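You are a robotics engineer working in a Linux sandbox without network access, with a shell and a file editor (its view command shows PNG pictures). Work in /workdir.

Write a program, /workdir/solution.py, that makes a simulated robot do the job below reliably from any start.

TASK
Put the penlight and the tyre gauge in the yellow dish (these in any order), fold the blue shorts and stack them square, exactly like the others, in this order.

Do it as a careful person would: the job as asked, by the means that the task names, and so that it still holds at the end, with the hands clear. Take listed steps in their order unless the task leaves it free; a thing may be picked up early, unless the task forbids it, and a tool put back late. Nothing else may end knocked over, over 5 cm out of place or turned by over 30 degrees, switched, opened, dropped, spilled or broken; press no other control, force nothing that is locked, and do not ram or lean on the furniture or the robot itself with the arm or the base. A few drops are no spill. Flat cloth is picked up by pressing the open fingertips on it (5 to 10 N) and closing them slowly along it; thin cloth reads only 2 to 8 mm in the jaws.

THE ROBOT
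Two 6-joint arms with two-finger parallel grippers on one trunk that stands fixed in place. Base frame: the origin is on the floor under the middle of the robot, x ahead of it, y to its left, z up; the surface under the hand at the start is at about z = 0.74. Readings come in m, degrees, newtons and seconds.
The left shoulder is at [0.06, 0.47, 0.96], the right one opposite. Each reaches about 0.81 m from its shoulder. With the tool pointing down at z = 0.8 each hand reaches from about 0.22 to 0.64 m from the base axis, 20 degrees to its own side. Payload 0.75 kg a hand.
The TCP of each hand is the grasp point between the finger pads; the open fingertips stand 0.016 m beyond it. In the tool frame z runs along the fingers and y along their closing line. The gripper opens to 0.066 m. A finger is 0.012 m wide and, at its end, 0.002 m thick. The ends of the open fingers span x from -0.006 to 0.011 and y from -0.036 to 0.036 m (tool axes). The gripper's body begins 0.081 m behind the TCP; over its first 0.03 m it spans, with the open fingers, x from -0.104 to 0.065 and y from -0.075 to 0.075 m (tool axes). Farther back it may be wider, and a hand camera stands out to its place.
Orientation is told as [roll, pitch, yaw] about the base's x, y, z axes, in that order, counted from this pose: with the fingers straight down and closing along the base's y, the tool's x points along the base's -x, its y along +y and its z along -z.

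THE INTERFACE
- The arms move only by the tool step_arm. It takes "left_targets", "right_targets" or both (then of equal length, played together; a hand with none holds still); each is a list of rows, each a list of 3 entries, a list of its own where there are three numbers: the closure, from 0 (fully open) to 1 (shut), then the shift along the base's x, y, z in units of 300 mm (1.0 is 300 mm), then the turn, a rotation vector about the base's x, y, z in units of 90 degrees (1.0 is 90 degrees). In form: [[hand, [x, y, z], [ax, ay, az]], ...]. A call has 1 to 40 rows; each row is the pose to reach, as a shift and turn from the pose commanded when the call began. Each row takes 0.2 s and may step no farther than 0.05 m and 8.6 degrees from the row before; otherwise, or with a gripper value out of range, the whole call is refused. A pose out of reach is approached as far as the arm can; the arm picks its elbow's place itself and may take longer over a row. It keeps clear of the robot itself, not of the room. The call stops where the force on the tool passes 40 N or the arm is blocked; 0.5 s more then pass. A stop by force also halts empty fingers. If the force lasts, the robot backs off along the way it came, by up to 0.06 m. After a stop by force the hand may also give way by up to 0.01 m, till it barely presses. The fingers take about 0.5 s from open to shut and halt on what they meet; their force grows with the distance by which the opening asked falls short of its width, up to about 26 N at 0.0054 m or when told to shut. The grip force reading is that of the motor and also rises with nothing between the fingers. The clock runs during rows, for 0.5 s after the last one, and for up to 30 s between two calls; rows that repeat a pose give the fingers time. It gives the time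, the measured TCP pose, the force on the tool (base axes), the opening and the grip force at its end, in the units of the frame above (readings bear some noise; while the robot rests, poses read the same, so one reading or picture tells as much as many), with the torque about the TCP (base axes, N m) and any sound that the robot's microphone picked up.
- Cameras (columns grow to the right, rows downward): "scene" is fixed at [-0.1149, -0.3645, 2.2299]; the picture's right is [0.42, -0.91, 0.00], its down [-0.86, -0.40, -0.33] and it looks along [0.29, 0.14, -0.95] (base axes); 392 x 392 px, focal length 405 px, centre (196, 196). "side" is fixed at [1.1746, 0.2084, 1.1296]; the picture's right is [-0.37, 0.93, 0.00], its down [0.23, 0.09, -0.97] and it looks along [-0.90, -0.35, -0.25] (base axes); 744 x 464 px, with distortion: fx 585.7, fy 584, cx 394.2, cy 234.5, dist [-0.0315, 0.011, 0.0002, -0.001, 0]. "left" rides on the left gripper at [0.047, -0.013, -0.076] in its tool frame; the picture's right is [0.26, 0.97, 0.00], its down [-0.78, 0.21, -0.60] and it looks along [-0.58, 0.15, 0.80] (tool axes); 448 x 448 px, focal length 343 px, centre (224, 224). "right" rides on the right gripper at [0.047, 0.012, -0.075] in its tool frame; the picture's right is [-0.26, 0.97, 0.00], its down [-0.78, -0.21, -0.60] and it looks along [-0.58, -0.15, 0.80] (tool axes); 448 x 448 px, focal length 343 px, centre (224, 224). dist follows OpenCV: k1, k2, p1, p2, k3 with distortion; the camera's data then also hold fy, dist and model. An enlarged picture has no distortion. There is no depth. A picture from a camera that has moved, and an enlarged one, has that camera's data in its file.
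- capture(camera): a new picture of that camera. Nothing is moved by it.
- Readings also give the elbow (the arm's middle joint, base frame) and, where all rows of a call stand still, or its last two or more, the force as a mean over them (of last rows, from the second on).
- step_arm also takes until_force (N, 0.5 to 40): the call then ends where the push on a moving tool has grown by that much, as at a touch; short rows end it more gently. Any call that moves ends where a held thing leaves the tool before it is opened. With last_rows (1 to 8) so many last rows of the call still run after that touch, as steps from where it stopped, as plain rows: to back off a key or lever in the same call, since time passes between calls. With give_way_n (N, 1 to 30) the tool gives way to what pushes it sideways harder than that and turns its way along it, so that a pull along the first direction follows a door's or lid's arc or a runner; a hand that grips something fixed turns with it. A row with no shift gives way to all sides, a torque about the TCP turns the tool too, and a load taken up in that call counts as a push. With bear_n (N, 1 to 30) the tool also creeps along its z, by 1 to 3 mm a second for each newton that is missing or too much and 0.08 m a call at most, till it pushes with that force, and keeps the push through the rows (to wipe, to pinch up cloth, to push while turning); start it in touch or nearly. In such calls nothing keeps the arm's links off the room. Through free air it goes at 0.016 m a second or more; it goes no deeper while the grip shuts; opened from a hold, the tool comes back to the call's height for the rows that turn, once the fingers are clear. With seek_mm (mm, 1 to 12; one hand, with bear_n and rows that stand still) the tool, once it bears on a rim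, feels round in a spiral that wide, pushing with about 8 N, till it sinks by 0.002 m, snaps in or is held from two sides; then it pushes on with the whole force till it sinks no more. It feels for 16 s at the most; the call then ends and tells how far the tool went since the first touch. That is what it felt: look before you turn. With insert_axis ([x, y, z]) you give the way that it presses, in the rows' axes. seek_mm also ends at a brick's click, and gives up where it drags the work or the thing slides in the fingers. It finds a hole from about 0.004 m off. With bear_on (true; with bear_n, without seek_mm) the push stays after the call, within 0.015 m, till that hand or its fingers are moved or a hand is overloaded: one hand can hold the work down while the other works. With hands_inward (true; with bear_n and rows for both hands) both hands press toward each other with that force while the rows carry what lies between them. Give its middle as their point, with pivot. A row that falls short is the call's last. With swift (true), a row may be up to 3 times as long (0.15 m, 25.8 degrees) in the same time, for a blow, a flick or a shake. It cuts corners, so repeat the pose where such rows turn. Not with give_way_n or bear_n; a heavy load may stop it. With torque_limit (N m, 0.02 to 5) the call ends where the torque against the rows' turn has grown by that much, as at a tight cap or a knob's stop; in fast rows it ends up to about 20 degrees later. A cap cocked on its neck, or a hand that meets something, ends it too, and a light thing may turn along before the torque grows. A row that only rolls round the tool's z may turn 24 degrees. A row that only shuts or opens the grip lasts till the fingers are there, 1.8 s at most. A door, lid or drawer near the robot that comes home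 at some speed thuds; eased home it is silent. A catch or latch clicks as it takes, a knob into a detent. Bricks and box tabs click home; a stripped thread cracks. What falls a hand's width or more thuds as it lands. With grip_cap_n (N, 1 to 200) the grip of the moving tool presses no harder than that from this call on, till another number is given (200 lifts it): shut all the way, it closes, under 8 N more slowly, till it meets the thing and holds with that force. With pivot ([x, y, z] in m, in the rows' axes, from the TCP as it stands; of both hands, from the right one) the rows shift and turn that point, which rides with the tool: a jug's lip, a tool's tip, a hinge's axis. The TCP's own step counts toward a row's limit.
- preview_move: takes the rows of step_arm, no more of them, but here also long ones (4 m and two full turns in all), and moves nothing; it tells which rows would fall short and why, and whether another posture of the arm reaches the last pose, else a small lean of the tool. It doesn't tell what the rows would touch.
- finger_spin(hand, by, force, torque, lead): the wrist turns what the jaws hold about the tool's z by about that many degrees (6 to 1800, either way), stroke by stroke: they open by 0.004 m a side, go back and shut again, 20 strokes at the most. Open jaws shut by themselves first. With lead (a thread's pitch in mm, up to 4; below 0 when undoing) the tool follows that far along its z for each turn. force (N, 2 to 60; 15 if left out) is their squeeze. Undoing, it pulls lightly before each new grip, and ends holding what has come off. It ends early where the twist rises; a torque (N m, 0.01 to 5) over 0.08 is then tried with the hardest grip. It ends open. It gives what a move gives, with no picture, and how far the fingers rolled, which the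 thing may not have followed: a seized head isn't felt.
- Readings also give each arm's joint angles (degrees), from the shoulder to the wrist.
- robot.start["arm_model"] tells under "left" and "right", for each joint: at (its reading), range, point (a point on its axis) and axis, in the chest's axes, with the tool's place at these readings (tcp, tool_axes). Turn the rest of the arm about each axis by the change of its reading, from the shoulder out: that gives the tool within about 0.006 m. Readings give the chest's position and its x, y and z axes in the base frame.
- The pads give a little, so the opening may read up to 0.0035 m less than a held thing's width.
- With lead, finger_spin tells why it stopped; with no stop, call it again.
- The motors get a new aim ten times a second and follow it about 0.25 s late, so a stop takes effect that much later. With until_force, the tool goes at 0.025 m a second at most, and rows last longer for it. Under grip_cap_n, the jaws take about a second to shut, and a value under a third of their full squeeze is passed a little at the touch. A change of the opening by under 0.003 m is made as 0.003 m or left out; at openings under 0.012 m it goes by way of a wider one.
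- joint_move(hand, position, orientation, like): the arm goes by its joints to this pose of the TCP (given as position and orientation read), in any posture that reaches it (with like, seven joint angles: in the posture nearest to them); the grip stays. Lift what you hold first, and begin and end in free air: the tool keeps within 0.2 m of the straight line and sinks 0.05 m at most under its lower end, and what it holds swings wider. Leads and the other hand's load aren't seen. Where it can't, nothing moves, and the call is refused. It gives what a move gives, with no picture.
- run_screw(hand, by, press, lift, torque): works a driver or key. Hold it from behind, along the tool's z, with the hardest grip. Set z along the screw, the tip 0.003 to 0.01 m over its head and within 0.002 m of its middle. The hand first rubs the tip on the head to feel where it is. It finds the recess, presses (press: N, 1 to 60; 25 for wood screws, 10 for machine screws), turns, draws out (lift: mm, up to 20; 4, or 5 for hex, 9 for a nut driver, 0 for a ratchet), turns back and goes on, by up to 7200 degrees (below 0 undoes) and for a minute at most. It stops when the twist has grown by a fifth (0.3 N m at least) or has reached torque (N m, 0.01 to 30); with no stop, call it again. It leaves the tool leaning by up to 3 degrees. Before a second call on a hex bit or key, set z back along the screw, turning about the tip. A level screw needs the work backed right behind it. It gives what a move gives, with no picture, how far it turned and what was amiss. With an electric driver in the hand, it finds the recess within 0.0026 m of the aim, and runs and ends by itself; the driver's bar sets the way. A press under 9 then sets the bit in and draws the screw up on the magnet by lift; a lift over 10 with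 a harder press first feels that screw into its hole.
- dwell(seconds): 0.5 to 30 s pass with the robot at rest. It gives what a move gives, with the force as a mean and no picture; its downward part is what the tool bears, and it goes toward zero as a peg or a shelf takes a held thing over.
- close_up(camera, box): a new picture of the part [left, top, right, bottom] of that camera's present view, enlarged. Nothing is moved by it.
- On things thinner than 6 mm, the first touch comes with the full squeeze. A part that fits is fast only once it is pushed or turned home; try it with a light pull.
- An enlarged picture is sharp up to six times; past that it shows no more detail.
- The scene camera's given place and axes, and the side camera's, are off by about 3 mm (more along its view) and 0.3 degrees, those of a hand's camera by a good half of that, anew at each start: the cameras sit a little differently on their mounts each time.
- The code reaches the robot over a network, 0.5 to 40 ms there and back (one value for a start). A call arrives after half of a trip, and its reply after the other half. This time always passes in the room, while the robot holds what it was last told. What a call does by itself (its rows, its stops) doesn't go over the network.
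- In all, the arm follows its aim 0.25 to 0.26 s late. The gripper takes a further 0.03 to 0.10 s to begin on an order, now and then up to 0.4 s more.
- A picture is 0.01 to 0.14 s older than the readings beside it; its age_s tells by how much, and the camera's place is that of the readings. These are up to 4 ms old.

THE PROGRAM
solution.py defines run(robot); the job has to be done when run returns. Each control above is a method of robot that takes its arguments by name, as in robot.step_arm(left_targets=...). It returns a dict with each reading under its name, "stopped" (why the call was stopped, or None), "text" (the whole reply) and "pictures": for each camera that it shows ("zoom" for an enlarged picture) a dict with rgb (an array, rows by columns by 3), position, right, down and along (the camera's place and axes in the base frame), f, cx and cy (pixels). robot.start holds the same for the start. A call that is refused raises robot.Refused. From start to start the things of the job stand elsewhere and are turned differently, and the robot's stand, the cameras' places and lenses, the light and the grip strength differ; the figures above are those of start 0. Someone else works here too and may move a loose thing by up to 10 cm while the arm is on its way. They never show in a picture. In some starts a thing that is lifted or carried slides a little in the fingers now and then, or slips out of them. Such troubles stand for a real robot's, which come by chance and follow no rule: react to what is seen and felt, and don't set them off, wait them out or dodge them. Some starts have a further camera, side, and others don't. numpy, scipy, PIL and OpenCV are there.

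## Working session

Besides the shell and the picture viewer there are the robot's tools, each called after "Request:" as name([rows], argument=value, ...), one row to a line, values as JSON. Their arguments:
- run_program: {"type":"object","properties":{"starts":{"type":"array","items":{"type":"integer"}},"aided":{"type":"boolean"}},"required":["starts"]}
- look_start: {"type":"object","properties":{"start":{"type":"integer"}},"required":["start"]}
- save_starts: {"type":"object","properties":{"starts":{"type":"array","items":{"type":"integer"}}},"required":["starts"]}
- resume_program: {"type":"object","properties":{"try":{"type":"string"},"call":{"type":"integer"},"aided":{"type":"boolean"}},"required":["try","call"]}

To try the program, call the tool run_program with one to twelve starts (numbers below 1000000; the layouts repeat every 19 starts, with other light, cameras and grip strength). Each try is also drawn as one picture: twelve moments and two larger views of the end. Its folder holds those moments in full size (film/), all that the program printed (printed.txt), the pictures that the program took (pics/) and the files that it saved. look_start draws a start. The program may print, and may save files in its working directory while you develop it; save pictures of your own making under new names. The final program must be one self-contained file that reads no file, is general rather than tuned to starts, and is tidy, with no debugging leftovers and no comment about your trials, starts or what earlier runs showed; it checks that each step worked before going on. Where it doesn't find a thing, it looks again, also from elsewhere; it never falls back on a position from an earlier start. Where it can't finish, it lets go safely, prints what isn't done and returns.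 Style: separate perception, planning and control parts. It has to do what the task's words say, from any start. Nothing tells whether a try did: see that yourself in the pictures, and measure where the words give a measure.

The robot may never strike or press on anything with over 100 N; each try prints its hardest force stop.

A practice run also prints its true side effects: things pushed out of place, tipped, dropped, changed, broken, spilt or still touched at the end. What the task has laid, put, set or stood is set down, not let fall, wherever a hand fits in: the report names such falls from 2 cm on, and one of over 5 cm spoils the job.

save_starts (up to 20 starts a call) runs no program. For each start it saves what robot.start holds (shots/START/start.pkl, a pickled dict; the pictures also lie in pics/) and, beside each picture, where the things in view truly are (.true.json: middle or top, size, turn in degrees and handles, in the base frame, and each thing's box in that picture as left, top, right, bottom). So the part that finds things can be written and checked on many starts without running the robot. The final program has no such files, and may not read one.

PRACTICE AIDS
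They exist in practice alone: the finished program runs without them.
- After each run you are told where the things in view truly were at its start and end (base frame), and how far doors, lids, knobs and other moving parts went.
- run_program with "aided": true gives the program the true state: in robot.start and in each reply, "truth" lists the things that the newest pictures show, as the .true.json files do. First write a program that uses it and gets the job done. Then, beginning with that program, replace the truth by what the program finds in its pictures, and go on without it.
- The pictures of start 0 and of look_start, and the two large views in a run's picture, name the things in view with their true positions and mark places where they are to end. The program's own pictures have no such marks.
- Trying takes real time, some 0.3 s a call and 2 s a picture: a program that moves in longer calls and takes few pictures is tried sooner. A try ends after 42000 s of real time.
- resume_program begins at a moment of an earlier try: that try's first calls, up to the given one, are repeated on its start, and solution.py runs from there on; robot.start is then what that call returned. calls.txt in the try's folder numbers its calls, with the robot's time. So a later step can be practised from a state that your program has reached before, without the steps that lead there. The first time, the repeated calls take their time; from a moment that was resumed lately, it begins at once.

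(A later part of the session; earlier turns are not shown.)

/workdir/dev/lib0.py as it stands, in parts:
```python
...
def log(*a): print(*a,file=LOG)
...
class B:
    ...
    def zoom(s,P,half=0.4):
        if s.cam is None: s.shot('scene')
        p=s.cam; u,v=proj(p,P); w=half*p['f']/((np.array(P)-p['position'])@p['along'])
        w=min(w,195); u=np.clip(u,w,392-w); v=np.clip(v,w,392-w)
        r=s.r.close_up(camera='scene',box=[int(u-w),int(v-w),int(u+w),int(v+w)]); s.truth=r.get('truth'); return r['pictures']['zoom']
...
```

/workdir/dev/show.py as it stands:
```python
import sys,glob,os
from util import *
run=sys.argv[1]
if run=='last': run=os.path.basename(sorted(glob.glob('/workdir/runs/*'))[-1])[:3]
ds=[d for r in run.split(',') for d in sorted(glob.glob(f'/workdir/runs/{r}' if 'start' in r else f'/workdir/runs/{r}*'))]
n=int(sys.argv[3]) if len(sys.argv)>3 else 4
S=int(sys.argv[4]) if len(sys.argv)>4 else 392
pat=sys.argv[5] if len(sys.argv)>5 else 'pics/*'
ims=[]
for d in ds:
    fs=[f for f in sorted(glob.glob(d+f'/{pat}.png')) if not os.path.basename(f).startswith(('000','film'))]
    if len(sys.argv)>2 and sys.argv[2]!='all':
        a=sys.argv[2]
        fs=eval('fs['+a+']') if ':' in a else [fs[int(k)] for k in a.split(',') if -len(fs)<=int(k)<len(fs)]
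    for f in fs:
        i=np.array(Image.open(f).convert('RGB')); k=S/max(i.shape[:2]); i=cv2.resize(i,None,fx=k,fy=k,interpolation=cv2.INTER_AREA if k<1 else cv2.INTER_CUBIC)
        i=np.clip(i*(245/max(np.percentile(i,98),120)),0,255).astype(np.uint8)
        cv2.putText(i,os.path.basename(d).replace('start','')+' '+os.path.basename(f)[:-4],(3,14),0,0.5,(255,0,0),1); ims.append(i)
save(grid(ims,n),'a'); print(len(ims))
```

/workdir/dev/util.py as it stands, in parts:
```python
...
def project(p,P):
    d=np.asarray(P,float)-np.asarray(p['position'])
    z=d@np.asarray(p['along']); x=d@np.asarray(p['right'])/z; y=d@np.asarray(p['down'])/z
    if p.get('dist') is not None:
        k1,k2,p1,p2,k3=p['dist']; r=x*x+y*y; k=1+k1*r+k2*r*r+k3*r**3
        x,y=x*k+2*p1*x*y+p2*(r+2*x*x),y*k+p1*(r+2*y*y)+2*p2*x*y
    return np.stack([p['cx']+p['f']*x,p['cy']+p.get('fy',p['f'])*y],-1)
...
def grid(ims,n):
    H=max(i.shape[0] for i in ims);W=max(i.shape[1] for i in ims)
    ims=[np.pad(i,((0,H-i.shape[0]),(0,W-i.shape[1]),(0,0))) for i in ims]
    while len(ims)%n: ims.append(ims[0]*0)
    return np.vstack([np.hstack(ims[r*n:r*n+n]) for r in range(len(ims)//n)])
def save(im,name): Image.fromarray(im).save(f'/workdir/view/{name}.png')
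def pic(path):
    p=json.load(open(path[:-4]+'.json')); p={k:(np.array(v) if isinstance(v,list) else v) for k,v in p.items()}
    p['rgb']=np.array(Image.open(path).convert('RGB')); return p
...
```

Request:
run_program(starts=[12,2,16,15,4,8,9,1,7,10], aided=true)

```text
start 12: the program crashed; ended at 56 s after 42 calls; force stops 0; side effects: work shorts on the floor; picture: runs/007_start12/film.png
truly, at the start (base frame, m): penlight middle [0.296, 0.483, 0.751], turned 156.0 degrees; yellow dish inside top [0.32, -0.47, 0.744], turned -90.0 degrees; tyre gauge middle [0.33, 0.408, 0.749], turned -32.0 degrees; blue shorts middle [0.556, 0.4, 0.777], its own corners (two of the hem, then the upper outer ends) [[0.535, 0.359, 0.745], [0.663, 0.337, 0.745], [0.686, 0.439, 0.75], [0.548, 0.498, 0.746]], the middle of its top edge [0.634, 0.402, 0.745], 18% lying open; grey laundry tray middle [0.577, 0.402, 0.762], turned -14.0 degrees
truly, at the end (base frame, m): penlight middle [0.296, 0.483, 0.751], turned 156.0 degrees; yellow dish inside top [0.32, -0.47, 0.744], turned -90.0 degrees; tyre gauge middle [0.33, 0.408, 0.749], turned -32.0 degrees; blue shorts middle [0.172, 0.323, 0.018], its own corners (two of the hem, then the upper outer ends) [[0.332, 0.292, 0.001], [-0.034, 0.41, 0.001], [0.057, 0.469, 0.008], [0.169, 0.198, 0.006]], the middle of its top edge [0.164, 0.364, 0.002], 32% lying open; grey laundry tray middle [0.531, 0.374, 0.762], turned -18.0 degrees
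Traceback (most recent call last):
  File "solution.py", line 153, in run
    b.take({'left':c[1],'right':c[0]})
    ~~~~~~^^^^^^^^^^^^^^^^^^^^^^^^^^^^
  File "solution.py", line 117, in take
    s.pinch({h:(p,nat(h,p+np.array([0,0,0.012]),m=2)) for h,p in T.items()},**kw)
    ~~~~~~~^^^^^^^^^^^^^^^^^^^^^^^^^^^^^^^^^^^^^^^^^^^^^^^^^^^^^^^^^^^^^^^^^^^^^^
  File "solution.py", line 84, in pinch
    s.play({h:[(min(1.,g0+(1-g0)*(k+1)/n),tip[h]-[0,0,deep]+0.0015*(k%2==0)*np.array([0,0,1.]),T[h][1]) for k in range(n)] for h in T},tag='shut')
    ~~~~~~^^^^^^^^^^^^^^^^^^^^^^^^^^^^^^^^^^^^^^^^^^^^^^^^^^^^^^^^^^^^^^^^^^^^^^^^^^^^^^^^^^^^^^^^^^^^^^^^^^^^^^^^^^^^^^^^^^^^^^^^^^^^^^^^^^^^^^^^
  File "solution.py", line 55, in play
    s.s=s.r.step_arm(**t,**kw)
        ~~~~~~~~~~~~^^^^^^^^^^
Refused: row 1 steps farther than a row can; nothing moved

start 2: the program crashed; ended at 53 s after 39 calls; force stops 0; side effects: work shorts on the floor; picture: runs/007_start2/film.png
truly, at the start (base frame, m): penlight middle [0.461, 0.478, 0.751], turned 80.0 degrees; yellow dish inside top [0.42, -0.37, 0.744], turned -90.0 degrees; tyre gauge middle [0.399, 0.481, 0.749], turned -108.0 degrees; blue shorts middle [0.644, 0.415, 0.777], its own corners (two of the hem, then the upper outer ends) [[0.632, 0.37, 0.745], [0.762, 0.375, 0.745], [0.764, 0.48, 0.75], [0.617, 0.51, 0.746]], the middle of its top edge [0.72, 0.434, 0.745], 18% lying open; grey laundry tray middle [0.665, 0.421, 0.762], turned -2.0 degrees
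truly, at the end (base frame, m): penlight middle [0.461, 0.478, 0.751], turned 80.0 degrees; yellow dish inside top [0.42, -0.37, 0.744], turned -90.0 degrees; tyre gauge middle [0.399, 0.481, 0.749], turned -108.0 degrees; blue shorts middle [0.217, -0.307, 0.026], its own corners (two of the hem, then the upper outer ends) [[0.129, -0.199, 0.002], [0.239, -0.422, 0.014], [0.276, -0.257, 0.014], [0.107, -0.226, 0.056]], the middle of its top edge [0.252, -0.271, 0.001], 24% lying open; yellow dish middle [0.42, -0.37, 0.752], turned -90.0 degrees; folded blue shorts middle [0.68, -0.392, 0.764], turned -88.0 degrees; folded blue shorts middle [0.673, -0.394, 0.748], turned -91.0 degrees
Traceback (most recent call last):
  File "solution.py", line 153, in run
    b.take({'left':c[1],'right':c[0]})
    ~~~~~~^^^^^^^^^^^^^^^^^^^^^^^^^^^^
  File "solution.py", line 117, in take
    s.pinch({h:(p,nat(h,p+np.array([0,0,0.012]),m=2)) for h,p in T.items()},**kw)
    ~~~~~~~^^^^^^^^^^^^^^^^^^^^^^^^^^^^^^^^^^^^^^^^^^^^^^^^^^^^^^^^^^^^^^^^^^^^^^
  File "solution.py", line 84, in pinch
    s.play({h:[(min(1.,g0+(1-g0)*(k+1)/n),tip[h]-[0,0,deep]+0.0015*(k%2==0)*np.array([0,0,1.]),T[h][1]) for k in range(n)] for h in T},tag='shut')
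    ~~~~~~^^^^^^^^^^^^^^^^^^^^^^^^^^^^^^^^^^^^^^^^^^^^^^^^^^^^^^^^^^^^^^^^^^^^^^^^^^^^^^^^^^^^^^^^^^^^^^^^^^^^^^^^^^^^^^^^^^^^^^^^^^^^^^^^^^^^^^^^
  File "solution.py", line 55, in play
    s.s=s.r.step_arm(**t,**kw)
        ~~~~~~~~~~~~^^^^^^^^^^
Refused: row 1 steps farther than a row can; nothing moved

start 16: the program crashed; ended at 57 s after 42 calls; force stops 0; side effects: none; picture: runs/007_start16/film.png
truly, at the start (base frame, m): penlight middle [0.319, 0.287, 0.751], turned 78.0 degrees; yellow dish inside top [0.32, -0.47, 0.744], turned -90.0 degrees; tyre gauge middle [0.319, 0.458, 0.749], turned 155.0 degrees; blue shorts middle [0.55, 0.32, 0.777], its own corners (two of the hem, then the upper outer ends) [[0.558, 0.274, 0.745], [0.674, 0.334, 0.745], [0.632, 0.429, 0.75], [0.486, 0.395, 0.746]], the middle of its top edge [0.611, 0.369, 0.745], 18% lying open; grey laundry tray middle [0.566, 0.334, 0.762], turned 23.0 degrees
truly, at the end (base frame, m): penlight middle [0.319, 0.287, 0.751], turned 78.0 degrees; yellow dish inside top [0.32, -0.47, 0.744], turned -90.0 degrees; tyre gauge middle [0.319, 0.458, 0.749], turned 155.0 degrees; blue shorts middle [0.435, 0.295, 0.776], its own corners (two of the hem, then the upper outer ends) [[0.246, 0.295, 0.752], [0.555, 0.05, 0.742], [0.531, 0.42, 0.774], [0.264, 0.422, 0.743]], the middle of its top edge [0.454, 0.449, 0.771], 37% lying open; grey laundry tray middle [0.566, 0.335, 0.762], turned 23.0 degrees
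Traceback (most recent call last):
  File "solution.py", line 153, in run
    b.take({'left':c[1],'right':c[0]})
    ~~~~~~^^^^^^^^^^^^^^^^^^^^^^^^^^^^
  File "solution.py", line 117, in take
    s.pinch({h:(p,nat(h,p+np.array([0,0,0.012]),m=2)) for h,p in T.items()},**kw)
    ~~~~~~~^^^^^^^^^^^^^^^^^^^^^^^^^^^^^^^^^^^^^^^^^^^^^^^^^^^^^^^^^^^^^^^^^^^^^^
  File "solution.py", line 84, in pinch
    s.play({h:[(min(1.,g0+(1-g0)*(k+1)/n),tip[h]-[0,0,deep]+0.0015*(k%2==0)*np.array([0,0,1.]),T[h][1]) for k in range(n)] for h in T},tag='shut')
    ~~~~~~^^^^^^^^^^^^^^^^^^^^^^^^^^^^^^^^^^^^^^^^^^^^^^^^^^^^^^^^^^^^^^^^^^^^^^^^^^^^^^^^^^^^^^^^^^^^^^^^^^^^^^^^^^^^^^^^^^^^^^^^^^^^^^^^^^^^^^^^
  File "solution.py", line 55, in play
    s.s=s.r.step_arm(**t,**kw)
        ~~~~~~~~~~~~^^^^^^^^^^
Refused: row 1 steps farther than a row can; nothing moved

start 15: the program ran to its end; ended at 69 s after 49 calls; force stops 0; side effects: none; picture: runs/007_start15/film.png
truly, at the start (base frame, m): penlight middle [0.378, 0.395, 0.751], turned -77.0 degrees; yellow dish inside top [0.37, -0.42, 0.744], turned -90.0 degrees; tyre gauge middle [0.548, 0.2, 0.749], turned -18.0 degrees; blue shorts middle [0.593, 0.46, 0.777], its own corners (two of the hem, then the upper outer ends) [[0.583, 0.414, 0.745], [0.713, 0.424, 0.745], [0.711, 0.529, 0.75], [0.563, 0.553, 0.746]], the middle of its top edge [0.669, 0.481, 0.745], 18% lying open; grey laundry tray middle [0.614, 0.466, 0.762], turned 1.0 degrees
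truly, at the end (base frame, m): penlight middle [0.378, 0.395, 0.751], turned -77.0 degrees; yellow dish inside top [0.368, -0.42, 0.744], turned -89.0 degrees; tyre gauge middle [0.548, 0.2, 0.749], turned -18.0 degrees; blue shorts middle [0.512, -0.151, 0.76], its own corners (two of the hem, then the upper outer ends) [[0.533, -0.212, 0.753], [0.371, -0.205, 0.742], [0.533, -0.164, 0.77], [0.689, -0.042, 0.764]], the middle of its top edge [0.683, -0.107, 0.778], 30% lying open; yellow dish middle [0.368, -0.42, 0.752], turned -89.0 degrees

start 4: the program ran to its end; ended at 67 s after 48 calls; force stops 0; side effects: work shorts on the floor; picture: runs/007_start4/film.png
truly, at the start (base frame, m): penlight middle [0.353, 0.516, 0.751], turned 118.0 degrees; yellow dish inside top [0.37, -0.42, 0.744], turned -90.0 degrees; tyre gauge middle [0.527, 0.224, 0.749], turned -26.0 degrees; blue shorts middle [0.59, 0.456, 0.777], its own corners (two of the hem, then the upper outer ends) [[0.587, 0.41, 0.745], [0.714, 0.441, 0.745], [0.694, 0.544, 0.75], [0.544, 0.543, 0.746]], the middle of its top edge [0.661, 0.489, 0.745], 18% lying open
truly, at the end (base frame, m): penlight middle [0.353, 0.516, 0.751], turned 118.0 degrees; yellow dish inside top [0.37, -0.42, 0.744], turned -90.0 degrees; tyre gauge middle [0.527, 0.224, 0.749], turned -26.0 degrees; blue shorts middle [0.245, 0.359, 0.024], its own corners (two of the hem, then the upper outer ends) [[0.358, 0.363, 0.006], [0.119, 0.462, 0.002], [0.367, 0.202, 0.005], [0.219, 0.282, 0.035]], the middle of its top edge [0.382, 0.328, 0.038], 29% lying open; yellow dish middle [0.37, -0.42, 0.752], turned -90.0 degrees

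start 8: the program crashed; ended at 35 s after 22 calls; force stops 0; side effects: work shorts is still touched; picture: runs/007_start8/film.png
truly, at the start (base frame, m): penlight middle [0.439, 0.425, 0.751], turned 111.0 degrees; yellow dish inside top [0.42, -0.37, 0.744], turned -90.0 degrees; tyre gauge middle [0.399, 0.305, 0.749], turned 105.0 degrees; blue shorts middle [0.621, 0.473, 0.777], its own corners (two of the hem, then the upper outer ends) [[0.609, 0.428, 0.745], [0.74, 0.432, 0.745], [0.742, 0.537, 0.75], [0.594, 0.567, 0.746]], the middle of its top edge [0.697, 0.49, 0.745], 18% lying open
truly, at the end (base frame, m): penlight middle [0.439, 0.425, 0.751], turned 111.0 degrees; yellow dish inside top [0.42, -0.37, 0.744], turned -90.0 degrees; tyre gauge middle [0.399, 0.305, 0.749], turned 105.0 degrees; blue shorts middle [0.222, -0.157, 0.578], its own corners (two of the hem, then the upper outer ends) [[0.213, -0.192, 0.32], [0.294, -0.167, 0.688], [0.212, -0.237, 0.477], [0.132, -0.106, 0.368]], the middle of its top edge [0.265, -0.1, 0.446], 12% lying open; yellow dish middle [0.42, -0.37, 0.752], turned -90.0 degrees
Traceback (most recent call last):
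  File "solution.py", line 146, in run
    b.take({'left':b.corner(0)})
    ~~~~~~^^^^^^^^^^^^^^^^^^^^^^
  File "solution.py", line 117, in take
    s.pinch({h:(p,nat(h,p+np.array([0,0,0.012]),m=2)) for h,p in T.items()},**kw)
    ~~~~~~~^^^^^^^^^^^^^^^^^^^^^^^^^^^^^^^^^^^^^^^^^^^^^^^^^^^^^^^^^^^^^^^^^^^^^^
  File "solution.py", line 84, in pinch
    s.play({h:[(min(1.,g0+(1-g0)*(k+1)/n),tip[h]-[0,0,deep]+0.0015*(k%2==0)*np.array([0,0,1.]),T[h][1]) for k in range(n)] for h in T},tag='shut')
    ~~~~~~^^^^^^^^^^^^^^^^^^^^^^^^^^^^^^^^^^^^^^^^^^^^^^^^^^^^^^^^^^^^^^^^^^^^^^^^^^^^^^^^^^^^^^^^^^^^^^^^^^^^^^^^^^^^^^^^^^^^^^^^^^^^^^^^^^^^^^^^
  File "solution.py", line 55, in play
    s.s=s.r.step_arm(**t,**kw)
        ~~~~~~~~~~~~^^^^^^^^^^
Refused: row 1 steps farther than a row can; nothing moved

start 9: the program ran to its end; ended at 62 s after 40 calls; force stops 0; side effects: none; picture: runs/007_start9/film.png
truly, at the start (base frame, m): penlight middle [0.248, 0.442, 0.751], turned -69.0 degrees; yellow dish inside top [0.27, -0.42, 0.744], turned -90.0 degrees; tyre gauge middle [0.27, 0.209, 0.749], turned -80.0 degrees; blue shorts middle [0.475, 0.473, 0.777], its own corners (two of the hem, then the upper outer ends) [[0.458, 0.43, 0.745], [0.588, 0.419, 0.745], [0.603, 0.522, 0.75], [0.46, 0.57, 0.746]], the middle of its top edge [0.553, 0.482, 0.745], 18% lying open; grey laundry tray middle [0.497, 0.476, 0.762], turned -9.0 degrees
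truly, at the end (base frame, m): penlight middle [0.248, 0.442, 0.751], turned -69.0 degrees; yellow dish inside top [0.27, -0.42, 0.744], turned -90.0 degrees; tyre gauge middle [0.269, 0.208, 0.749], turned -77.0 degrees; blue shorts middle [0.396, 0.056, 0.761], its own corners (two of the hem, then the upper outer ends) [[0.245, 0.039, 0.742], [0.341, -0.103, 0.741], [0.446, 0.173, 0.741], [0.478, 0.215, 0.755]], the middle of its top edge [0.405, 0.189, 0.769], 28% lying open; yellow dish middle [0.27, -0.42, 0.752], turned -90.0 degrees; grey laundry tray middle [0.497, 0.478, 0.762], turned -9.0 degrees; folded blue shorts middle [0.497, -0.328, 0.764], turned -109.0 degrees; folded blue shorts middle [0.5, -0.315, 0.748], turned -111.0 degrees

start 1: the program ran to its end; ended at 64 s after 41 calls; force stops 0; side effects: none; picture: runs/007_start1/film.png
truly, at the start (base frame, m): penlight middle [0.301, 0.319, 0.751], turned 115.0 degrees; yellow dish inside top [0.27, -0.32, 0.744], turned -90.0 degrees; tyre gauge middle [0.29, 0.574, 0.749], turned 156.0 degrees; blue shorts middle [0.513, 0.505, 0.777], its own corners (two of the hem, then the upper outer ends) [[0.5, 0.46, 0.745], [0.63, 0.462, 0.745], [0.635, 0.566, 0.75], [0.488, 0.6, 0.746]], the middle of its top edge [0.59, 0.521, 0.745], 18% lying open; grey laundry tray middle [0.534, 0.51, 0.762], turned -3.0 degrees; yellow dish middle [0.27, -0.32, 0.752], turned -90.0 degrees; folded blue shorts middle [0.534, -0.274, 0.764], turned -92.0 degrees; folded blue shorts middle [0.525, -0.272, 0.748], turned -95.0 degrees
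truly, at the end (base frame, m): penlight middle [0.299, 0.318, 0.751], turned 112.0 degrees; yellow dish inside top [0.27, -0.32, 0.744], turned -90.0 degrees; tyre gauge middle [0.29, 0.574, 0.749], turned 156.0 degrees; blue shorts middle [0.435, 0.078, 0.756], its own corners (two of the hem, then the upper outer ends) [[0.558, 0.262, 0.742], [0.513, -0.039, 0.742], [0.374, 0.07, 0.781], [0.293, 0.189, 0.765]], the middle of its top edge [0.396, 0.223, 0.79], 48% lying open; yellow dish middle [0.27, -0.32, 0.752], turned -90.0 degrees; grey laundry tray middle [0.534, 0.514, 0.762], turned -4.0 degrees; folded blue shorts middle [0.534, -0.274, 0.764], turned -92.0 degrees

start 7: the program crashed; ended at 19 s after 12 calls; force stops 0; side effects: none; picture: runs/007_start7/film.png
truly, at the start (base frame, m): penlight middle [0.384, 0.471, 0.751], turned -126.0 degrees; yellow dish inside top [0.37, -0.52, 0.744], turned -90.0 degrees; tyre gauge middle [0.381, 0.287, 0.749], turned 149.0 degrees; blue shorts middle [0.6, 0.296, 0.777], its own corners (two of the hem, then the upper outer ends) [[0.58, 0.254, 0.745], [0.709, 0.236, 0.745], [0.73, 0.338, 0.75], [0.59, 0.394, 0.746]], the middle of its top edge [0.678, 0.3, 0.745], 18% lying open; grey laundry tray middle [0.621, 0.298, 0.762], turned -12.0 degrees
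truly, at the end (base frame, m): penlight middle [0.384, 0.471, 0.751], turned -126.0 degrees; yellow dish inside top [0.37, -0.52, 0.744], turned -90.0 degrees; tyre gauge middle [0.381, 0.287, 0.749], turned 149.0 degrees; blue shorts middle [0.565, 0.308, 0.777], its own corners (two of the hem, then the upper outer ends) [[0.497, 0.324, 0.745], [0.719, 0.241, 0.746], [0.65, 0.402, 0.748], [0.587, 0.257, 0.799]], the middle of its top edge [0.601, 0.36, 0.778], 22% lying open; grey laundry tray middle [0.621, 0.298, 0.762], turned -12.0 degrees
Traceback (most recent call last):
  File "solution.py", line 140, in run
    b.take({'right':b.corner(1)})
    ~~~~~~^^^^^^^^^^^^^^^^^^^^^^^
  File "solution.py", line 117, in take
    s.pinch({h:(p,nat(h,p+np.array([0,0,0.012]),m=2)) for h,p in T.items()},**kw)
    ~~~~~~~^^^^^^^^^^^^^^^^^^^^^^^^^^^^^^^^^^^^^^^^^^^^^^^^^^^^^^^^^^^^^^^^^^^^^^
  File "solution.py", line 84, in pinch
    s.play({h:[(min(1.,g0+(1-g0)*(k+1)/n),tip[h]-[0,0,deep]+0.0015*(k%2==0)*np.array([0,0,1.]),T[h][1]) for k in range(n)] for h in T},tag='shut')
    ~~~~~~^^^^^^^^^^^^^^^^^^^^^^^^^^^^^^^^^^^^^^^^^^^^^^^^^^^^^^^^^^^^^^^^^^^^^^^^^^^^^^^^^^^^^^^^^^^^^^^^^^^^^^^^^^^^^^^^^^^^^^^^^^^^^^^^^^^^^^^^
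  File "solution.py", line 55, in play
    s.s=s.r.step_arm(**t,**kw)
        ~~~~~~~~~~~~^^^^^^^^^^
Refused: row 1 steps farther than a row can; nothing moved

start 10: the program crashed; ended at 35 s after 22 calls; force stops 0; side effects: work shorts on the floor; picture: runs/007_start10/film.png
truly, at the start (base frame, m): penlight middle [0.364, 0.427, 0.751], turned 51.0 degrees; yellow dish inside top [0.37, -0.52, 0.744], turned -90.0 degrees; tyre gauge middle [0.414, 0.131, 0.749], turned 51.0 degrees; blue shorts middle [0.558, 0.367, 0.777], its own corners (two of the hem, then the upper outer ends) [[0.541, 0.324, 0.745], [0.672, 0.316, 0.745], [0.684, 0.42, 0.75], [0.54, 0.464, 0.746]], the middle of its top edge [0.635, 0.378, 0.745], 18% lying open; grey laundry tray middle [0.579, 0.371, 0.762], turned -7.0 degrees
truly, at the end (base frame, m): penlight middle [0.364, 0.427, 0.751], turned 51.0 degrees; yellow dish inside top [0.37, -0.52, 0.744], turned -90.0 degrees; tyre gauge middle [0.414, 0.132, 0.749], turned 50.0 degrees; blue shorts middle [0.239, -0.543, 0.015], its own corners (two of the hem, then the upper outer ends) [[0.346, -0.548, 0.001], [0.148, -0.21, 0.019], [0.096, -0.611, 0.019], [0.26, -0.816, 0.003]], the middle of its top edge [0.239, -0.689, 0.001], 43% lying open; yellow dish middle [0.37, -0.52, 0.752], turned -90.0 degrees; folded blue shorts middle [0.597, -0.546, 0.764], turned -90.0 degrees; folded blue shorts middle [0.589, -0.548, 0.748], turned -92.0 degrees
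Traceback (most recent call last):
  File "solution.py", line 146, in run
    b.take({'left':b.corner(0)})
    ~~~~~~^^^^^^^^^^^^^^^^^^^^^^
  File "solution.py", line 117, in take
    s.pinch({h:(p,nat(h,p+np.array([0,0,0.012]),m=2)) for h,p in T.items()},**kw)
    ~~~~~~~^^^^^^^^^^^^^^^^^^^^^^^^^^^^^^^^^^^^^^^^^^^^^^^^^^^^^^^^^^^^^^^^^^^^^^
  File "solution.py", line 84, in pinch
    s.play({h:[(min(1.,g0+(1-g0)*(k+1)/n),tip[h]-[0,0,deep]+0.0015*(k%2==0)*np.array([0,0,1.]),T[h][1]) for k in range(n)] for h in T},tag='shut')
    ~~~~~~^^^^^^^^^^^^^^^^^^^^^^^^^^^^^^^^^^^^^^^^^^^^^^^^^^^^^^^^^^^^^^^^^^^^^^^^^^^^^^^^^^^^^^^^^^^^^^^^^^^^^^^^^^^^^^^^^^^^^^^^^^^^^^^^^^^^^^^^
  File "solution.py", line 55, in play
    s.s=s.r.step_arm(**t,**kw)
        ~~~~~~~~~~~~^^^^^^^^^^
Refused: row 1 steps farther than a row can; nothing moved
```

```bash
cd /workdir/dev; for d in ../runs/007*; do echo $d $(grep -o 'rt[0-9]*' $d/log.txt | tail -1) $(grep span $d/log.txt | awk '{print $2"/"$4}'); done; python3 show.py last 1,3,6,9 8 250
```

```text
../runs/007_start1 rt426 0.569/0.6 0.588/7.1 0.553/-0.1 0.573/4.7 0.599/6.8 0.238/17.5
../runs/007_start10 rt 0.544/9.2
../runs/007_start12 rt 0.555/5.6 0.602/0.4 0.62/-0.1 0.646/1.8 0.564/-2.1 0.585/3.3 0.615/2.4 0.645/2.6 0.675/1.8 0.705/1.5
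../runs/007_start15 rt477 0.558/4.5 0.573/12.5 0.559/-1.8 0.583/2.1 0.612/2.2 0.643/2.5 0.674/1.9 0.704/1.5 0.299/-3.4 0.314/4.4 0.345/3.8 0.377/2.5
../runs/007_start16 rt 0.578/-2.4 0.603/2.6 0.631/2.2 0.662/2.1 0.558/-1.9 0.582/2.2 0.613/1.8 0.643/1.7 0.672/1.5 0.703/2.2
../runs/007_start2 rt 0.56/2.0 0.577/8.8 0.556/-1.8 0.58/1.8 0.61/2.2 0.641/2.1 0.671/2.4 0.703/2.1
../runs/007_start4 rt269 0.537/9.9 0.555/-1.9 0.58/3.0 0.609/2.0 0.639/1.8 0.67/1.7 0.701/1.7 0.289/-3.4 0.307/4.5 0.337/4.4 0.368/2.8
../runs/007_start7 rt
../runs/007_start8 rt 0.527/13.6
../runs/007_start9 rt427 0.554/4.3 0.568/12.3 0.54/2.2 0.556/8.5 0.173/30.5
30
```

View /workdir/view/a.png

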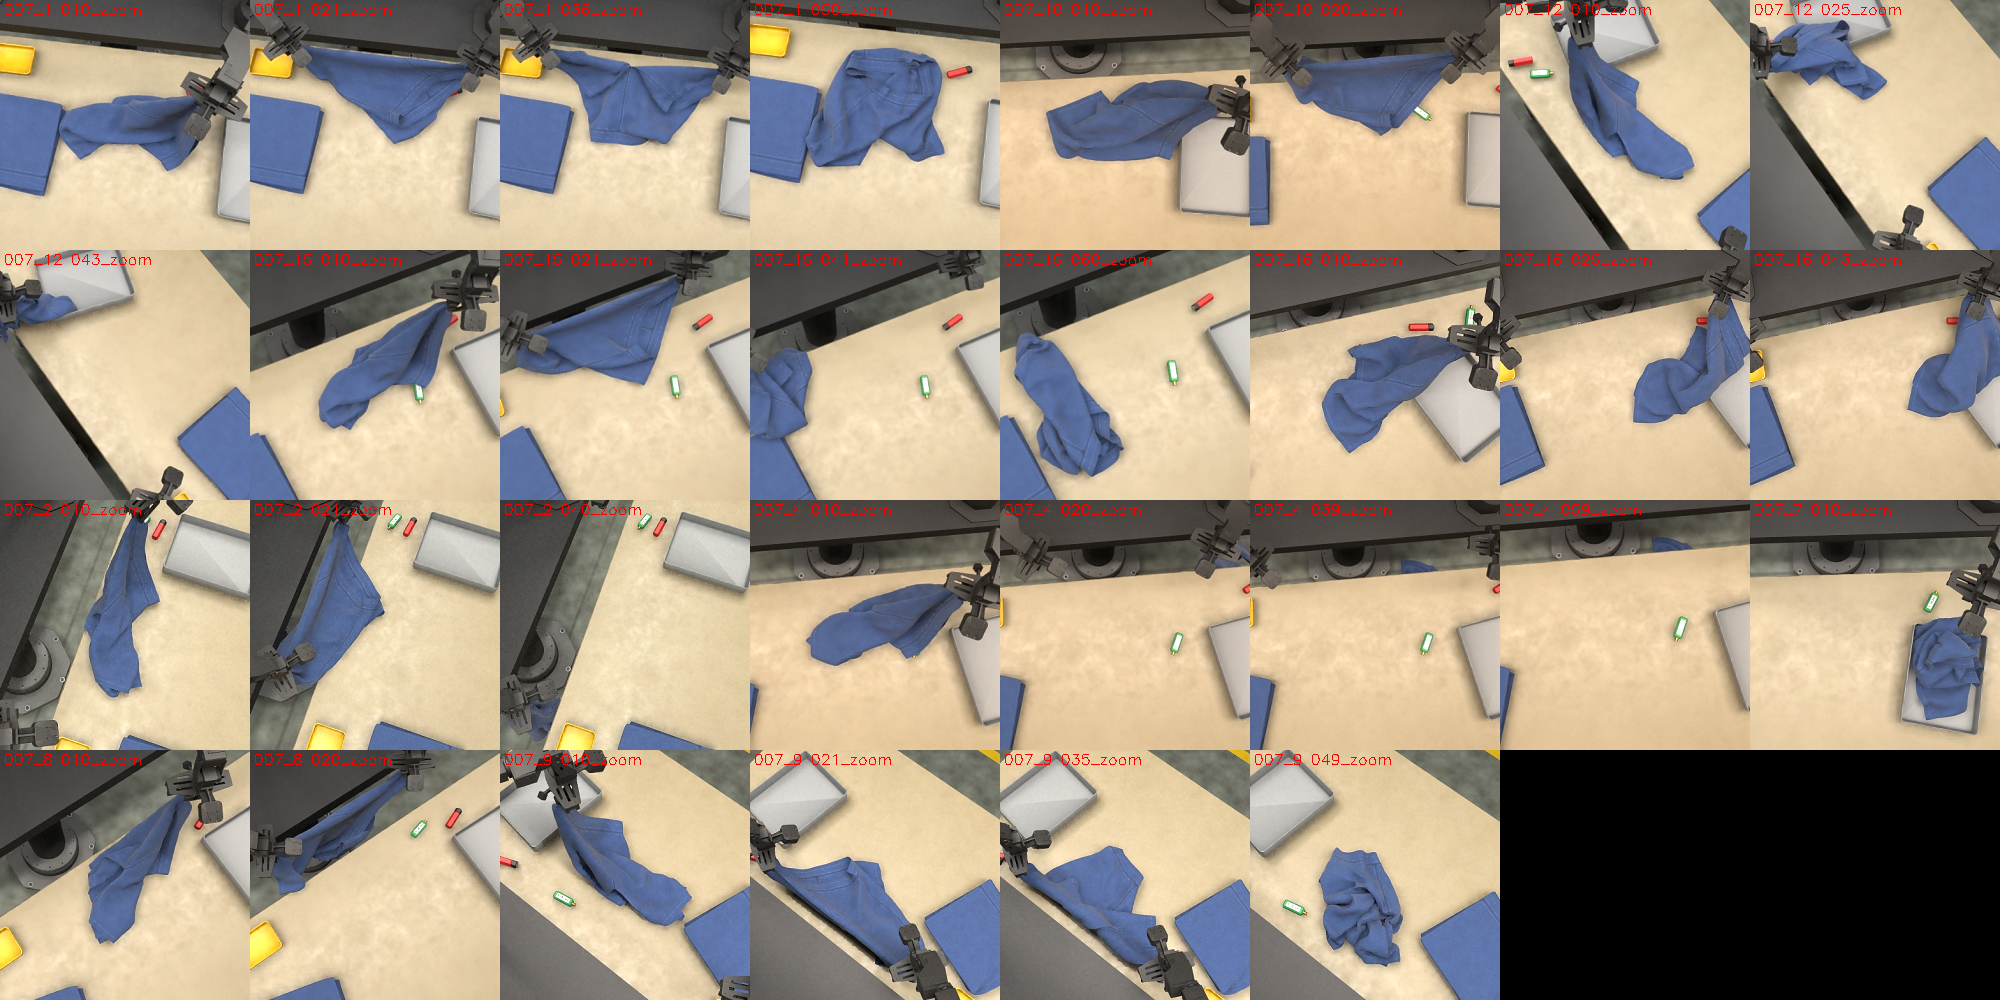

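```bash
cd /workdir/dev
cat > mark.py <<'E'
import sys,glob,re,ast
from util import *
run,k,idx=sys.argv[1],int(sys.argv[2]),int(sys.argv[3])
ims=[]
for d in sorted(glob.glob(f'/workdir/runs/{run}*')):
    L=[l for l in open(d+'/log.txt') if 'cloth' in l]
    fs=[f for f in sorted(glob.glob(d+'/pics/*zoom.png'))]
    if len(L)<=k or len(fs)<=idx: continue
    oc=ast.literal_eval(L[k][9:L[k].index(' neck')]); nk=ast.literal_eval(L[k][L[k].index('neck')+5:L[k].index(' open')])
    p=pic(fs[idx]); im=np.clip(p['rgb']*(245/np.percentile(p['rgb'],98)),0,255).astype(np.uint8)
    for n,P in zip('ABCDN',oc+[nk]):
        u,v=project(p,P).astype(int); cv2.circle(im,(u,v),2,(255,0,0),-1); cv2.putText(im,f'{n}{int((P[2]-.74)*1000)}',(u+3,v-3),0,0.4,(255,255,0),1)
    cv2.putText(im,d.split('start')[1],(3,14),0,0.5,(255,0,0),1); ims.append(im)
save(grid(ims,int(sys.argv[4]) if len(sys.argv)>4 else 5),'a')
E
python3 mark.py 007 2 1; for s in 7 12 16; do echo == $s; grep -v cloth ../runs/007_start$s/log.txt | head -14 | cut -c1-150; done
```

```text
== 7
[2.4 rt1] go | l [0.582 0.383 0.901] e[-9  1  1] F[-5  2  0] o0.0399 g0.0 | r [ 0.301 -0.349  1.004] e[1 1 4] F[3 1 1] o0.0659 g0.1
[3.5 rt5] over | l [0.589 0.383 0.818] e[-3  1  5] F[1 0 2] o0.0399 g0.1
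[4.8 rt25] press | l [0.591 0.382 0.764] e[-1  0 10] F[-3  1 12] o0.0397 g0.1
[6.5 rt47] shut | l [0.591 0.38  0.763] e[ 0 -2  9] F[-4  0  8] o0.0063 g4.9
[10.1 rt84] go | l [0.52  0.254 1.364] e[0 0 0] F[ 0  1 -2] o0.0 g16.8
    >> stopped in row 15 (left hand): the held thing left the tool; the commanded pose is now the measured one
[13.4 rt92] go | l [0.417 0.3   1.038] e[-3  0  8] F[ 1 -1  1] o0.0 g16.2
UNREACHABLE right [0.708 0.246 0.864]
[16.6 rt95] go | r [0.598 0.081 0.896] e[0 0 0] F[-5 -6  0] o0.0659 g0.1
    >> right hand out of reach, approached as far as the arm can: row 12 (row 12: joint 2 at its end (1 is at the shoulder); short by 0.0
UNREACHABLE right [0.708 0.246 0.756]
[17.8 rt95] over | r [0.598 0.082 0.896] e[0 0 0] F[0 0 1] o0.0619 g0.0
    >> right hand out of reach, approached as far as the arm can: row 1 (row 1: joint 2 at its end (1 is at the shoulder); short by 0.034
[19.1 rt96] press | r [0.598 0.082 0.896] e[0 0 0] F[ 0 -1  2] o0.0399 g0.2
== 12
[2.4 rt1] go | l [0.544 0.486 0.9  ] e[-4  0  0] F[-5  0  0] o0.0398 g0.1 | r [ 0.302 -0.349  1.009] e[3 1 9] F[3 1 0] o0.0661 g0.2
[3.5 rt6] over | l [0.548 0.487 0.818] e[-1  1  5] F[2 0 1] o0.0398 g0.0
[4.9 rt27] press | l [0.547 0.487 0.764] e[-1  1 10] F[-4  0 11] o0.0395 g0.0
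[6.6 rt58] shut | l [0.548 0.485 0.763] e[-1 -1  9] F[-5  0 11] o0.0042 g33.4
[12.2 rt110] go | l [0.456 0.015 1.37 ] e[  6  -5 -10] F[-4  4 -7] o0.0039 g33.2
[15.1 rt133] go | l [0.422 0.295 1.035] e[ 2 -5  5] F[ 1 -2  0] o0.0039 g33.2
[17.3 rt152] go | r [ 0.473 -0.104  0.87 ] e[-4 -6  6] F[-5 -5 -1] o0.0661 g0.1
[18.4 rt161] over | r [ 0.477 -0.101  0.82 ] e[ 0 -2 10] F[1 0 2] o0.04 g0.0
[19.7 rt174] press | r [ 0.477 -0.1    0.764] e[ 1 -2 13] F[1 1 3] o0.04 g0.1
[21.4 rt191] shut | r [ 0.476 -0.1    0.762] e[-1 -2 11] F[1 1 3] o0.005 g5.9
[24.4 rt214] go | l [0.478 0.291 1.198] e[ -2 -12  -2] F[-4 -6 -4] o0.0039 g33.1 | r [ 0.476 -0.264  1.206] e[-4 13  6] F[-5  5 -7] o0.005 g5.9
   span 0.555 pull 5.6
[26.2 rt228] taut | l [0.489 0.314 1.183] e[0 0 0] F[ 4 -1  1] o0.0039 g32.8 | r [ 0.487 -0.288  1.195] e[0 0 0] F[-1  0 -2] o0.0 g26.0
    >> stopped in row 1 (right hand): the held thing left the tool; the commanded pose is now the measured one
== 16
[3.1 rt2] go | l [0.488 0.386 0.899] e[-6  0 -1] F[-3  1  1] o0.0391 g0.0 | r [ 0.301 -0.348  1.007] e[1 2 7] F[4 1 0] o0.066 g0.0
[4.3 rt4] over | l [0.492 0.386 0.816] e[-2  0  3] F[ 0 -1  1] o0.0391 g0.1
[5.6 rt22] press | l [0.495 0.385 0.763] e[ 2 -1  9] F[-3  1 12] o0.0388 g0.1
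[7.3 rt49] shut | l [0.495 0.384 0.763] e[ 2 -2  9] F[-2 -1 12] o0.0024 g23.9
[12.8 rt95] go | l [0.456 0.015 1.371] e[ 6 -5 -9] F[-3  2 -5] o0.0024 g23.9
[16.0 rt117] go | l [0.422 0.299 1.031] e[ 2 -1  1] F[1 0 0] o0.0024 g24.0
[19.0 rt137] go | r [ 0.613 -0.033  0.867] e[ 0 -3  3] F[2 2 1] o0.066 g0.1
[19.9 rt143] over | r [ 0.595 -0.044  0.78 ] e[-10  -7 -26] F[ 7  5 -3] o0.0398 g0.0
[21.2 rt154] press | r [ 0.602 -0.037  0.764] e[-3 -1 17] F[-5 -4  8] o0.0398 g0.0
[23.0 rt168] shut | r [ 0.603 -0.035  0.763] e[-2  2 16] F[-4 -4  7] o0.0 g18.8
[25.9 rt191] go | l [0.482 0.253 1.196] e[ 3  0 -4] F[-5  4 -6] o0.0024 g24.3 | r [ 0.48  -0.325  1.209] e[0 3 9] F[-6 -1 -5] o0.0 g18.9
   span 0.578 pull -2.4
[27.0 rt198] taut | l [0.489 0.263 1.182] e[  9  -5 -18] F[ 6 -3  3] o0.0024 g23.6 | r [ 0.487 -0.339  1.198] e[ 7  3 -2] F[6 2 5] o0.0 g18.9
   span 0.603 pull 2.6
```

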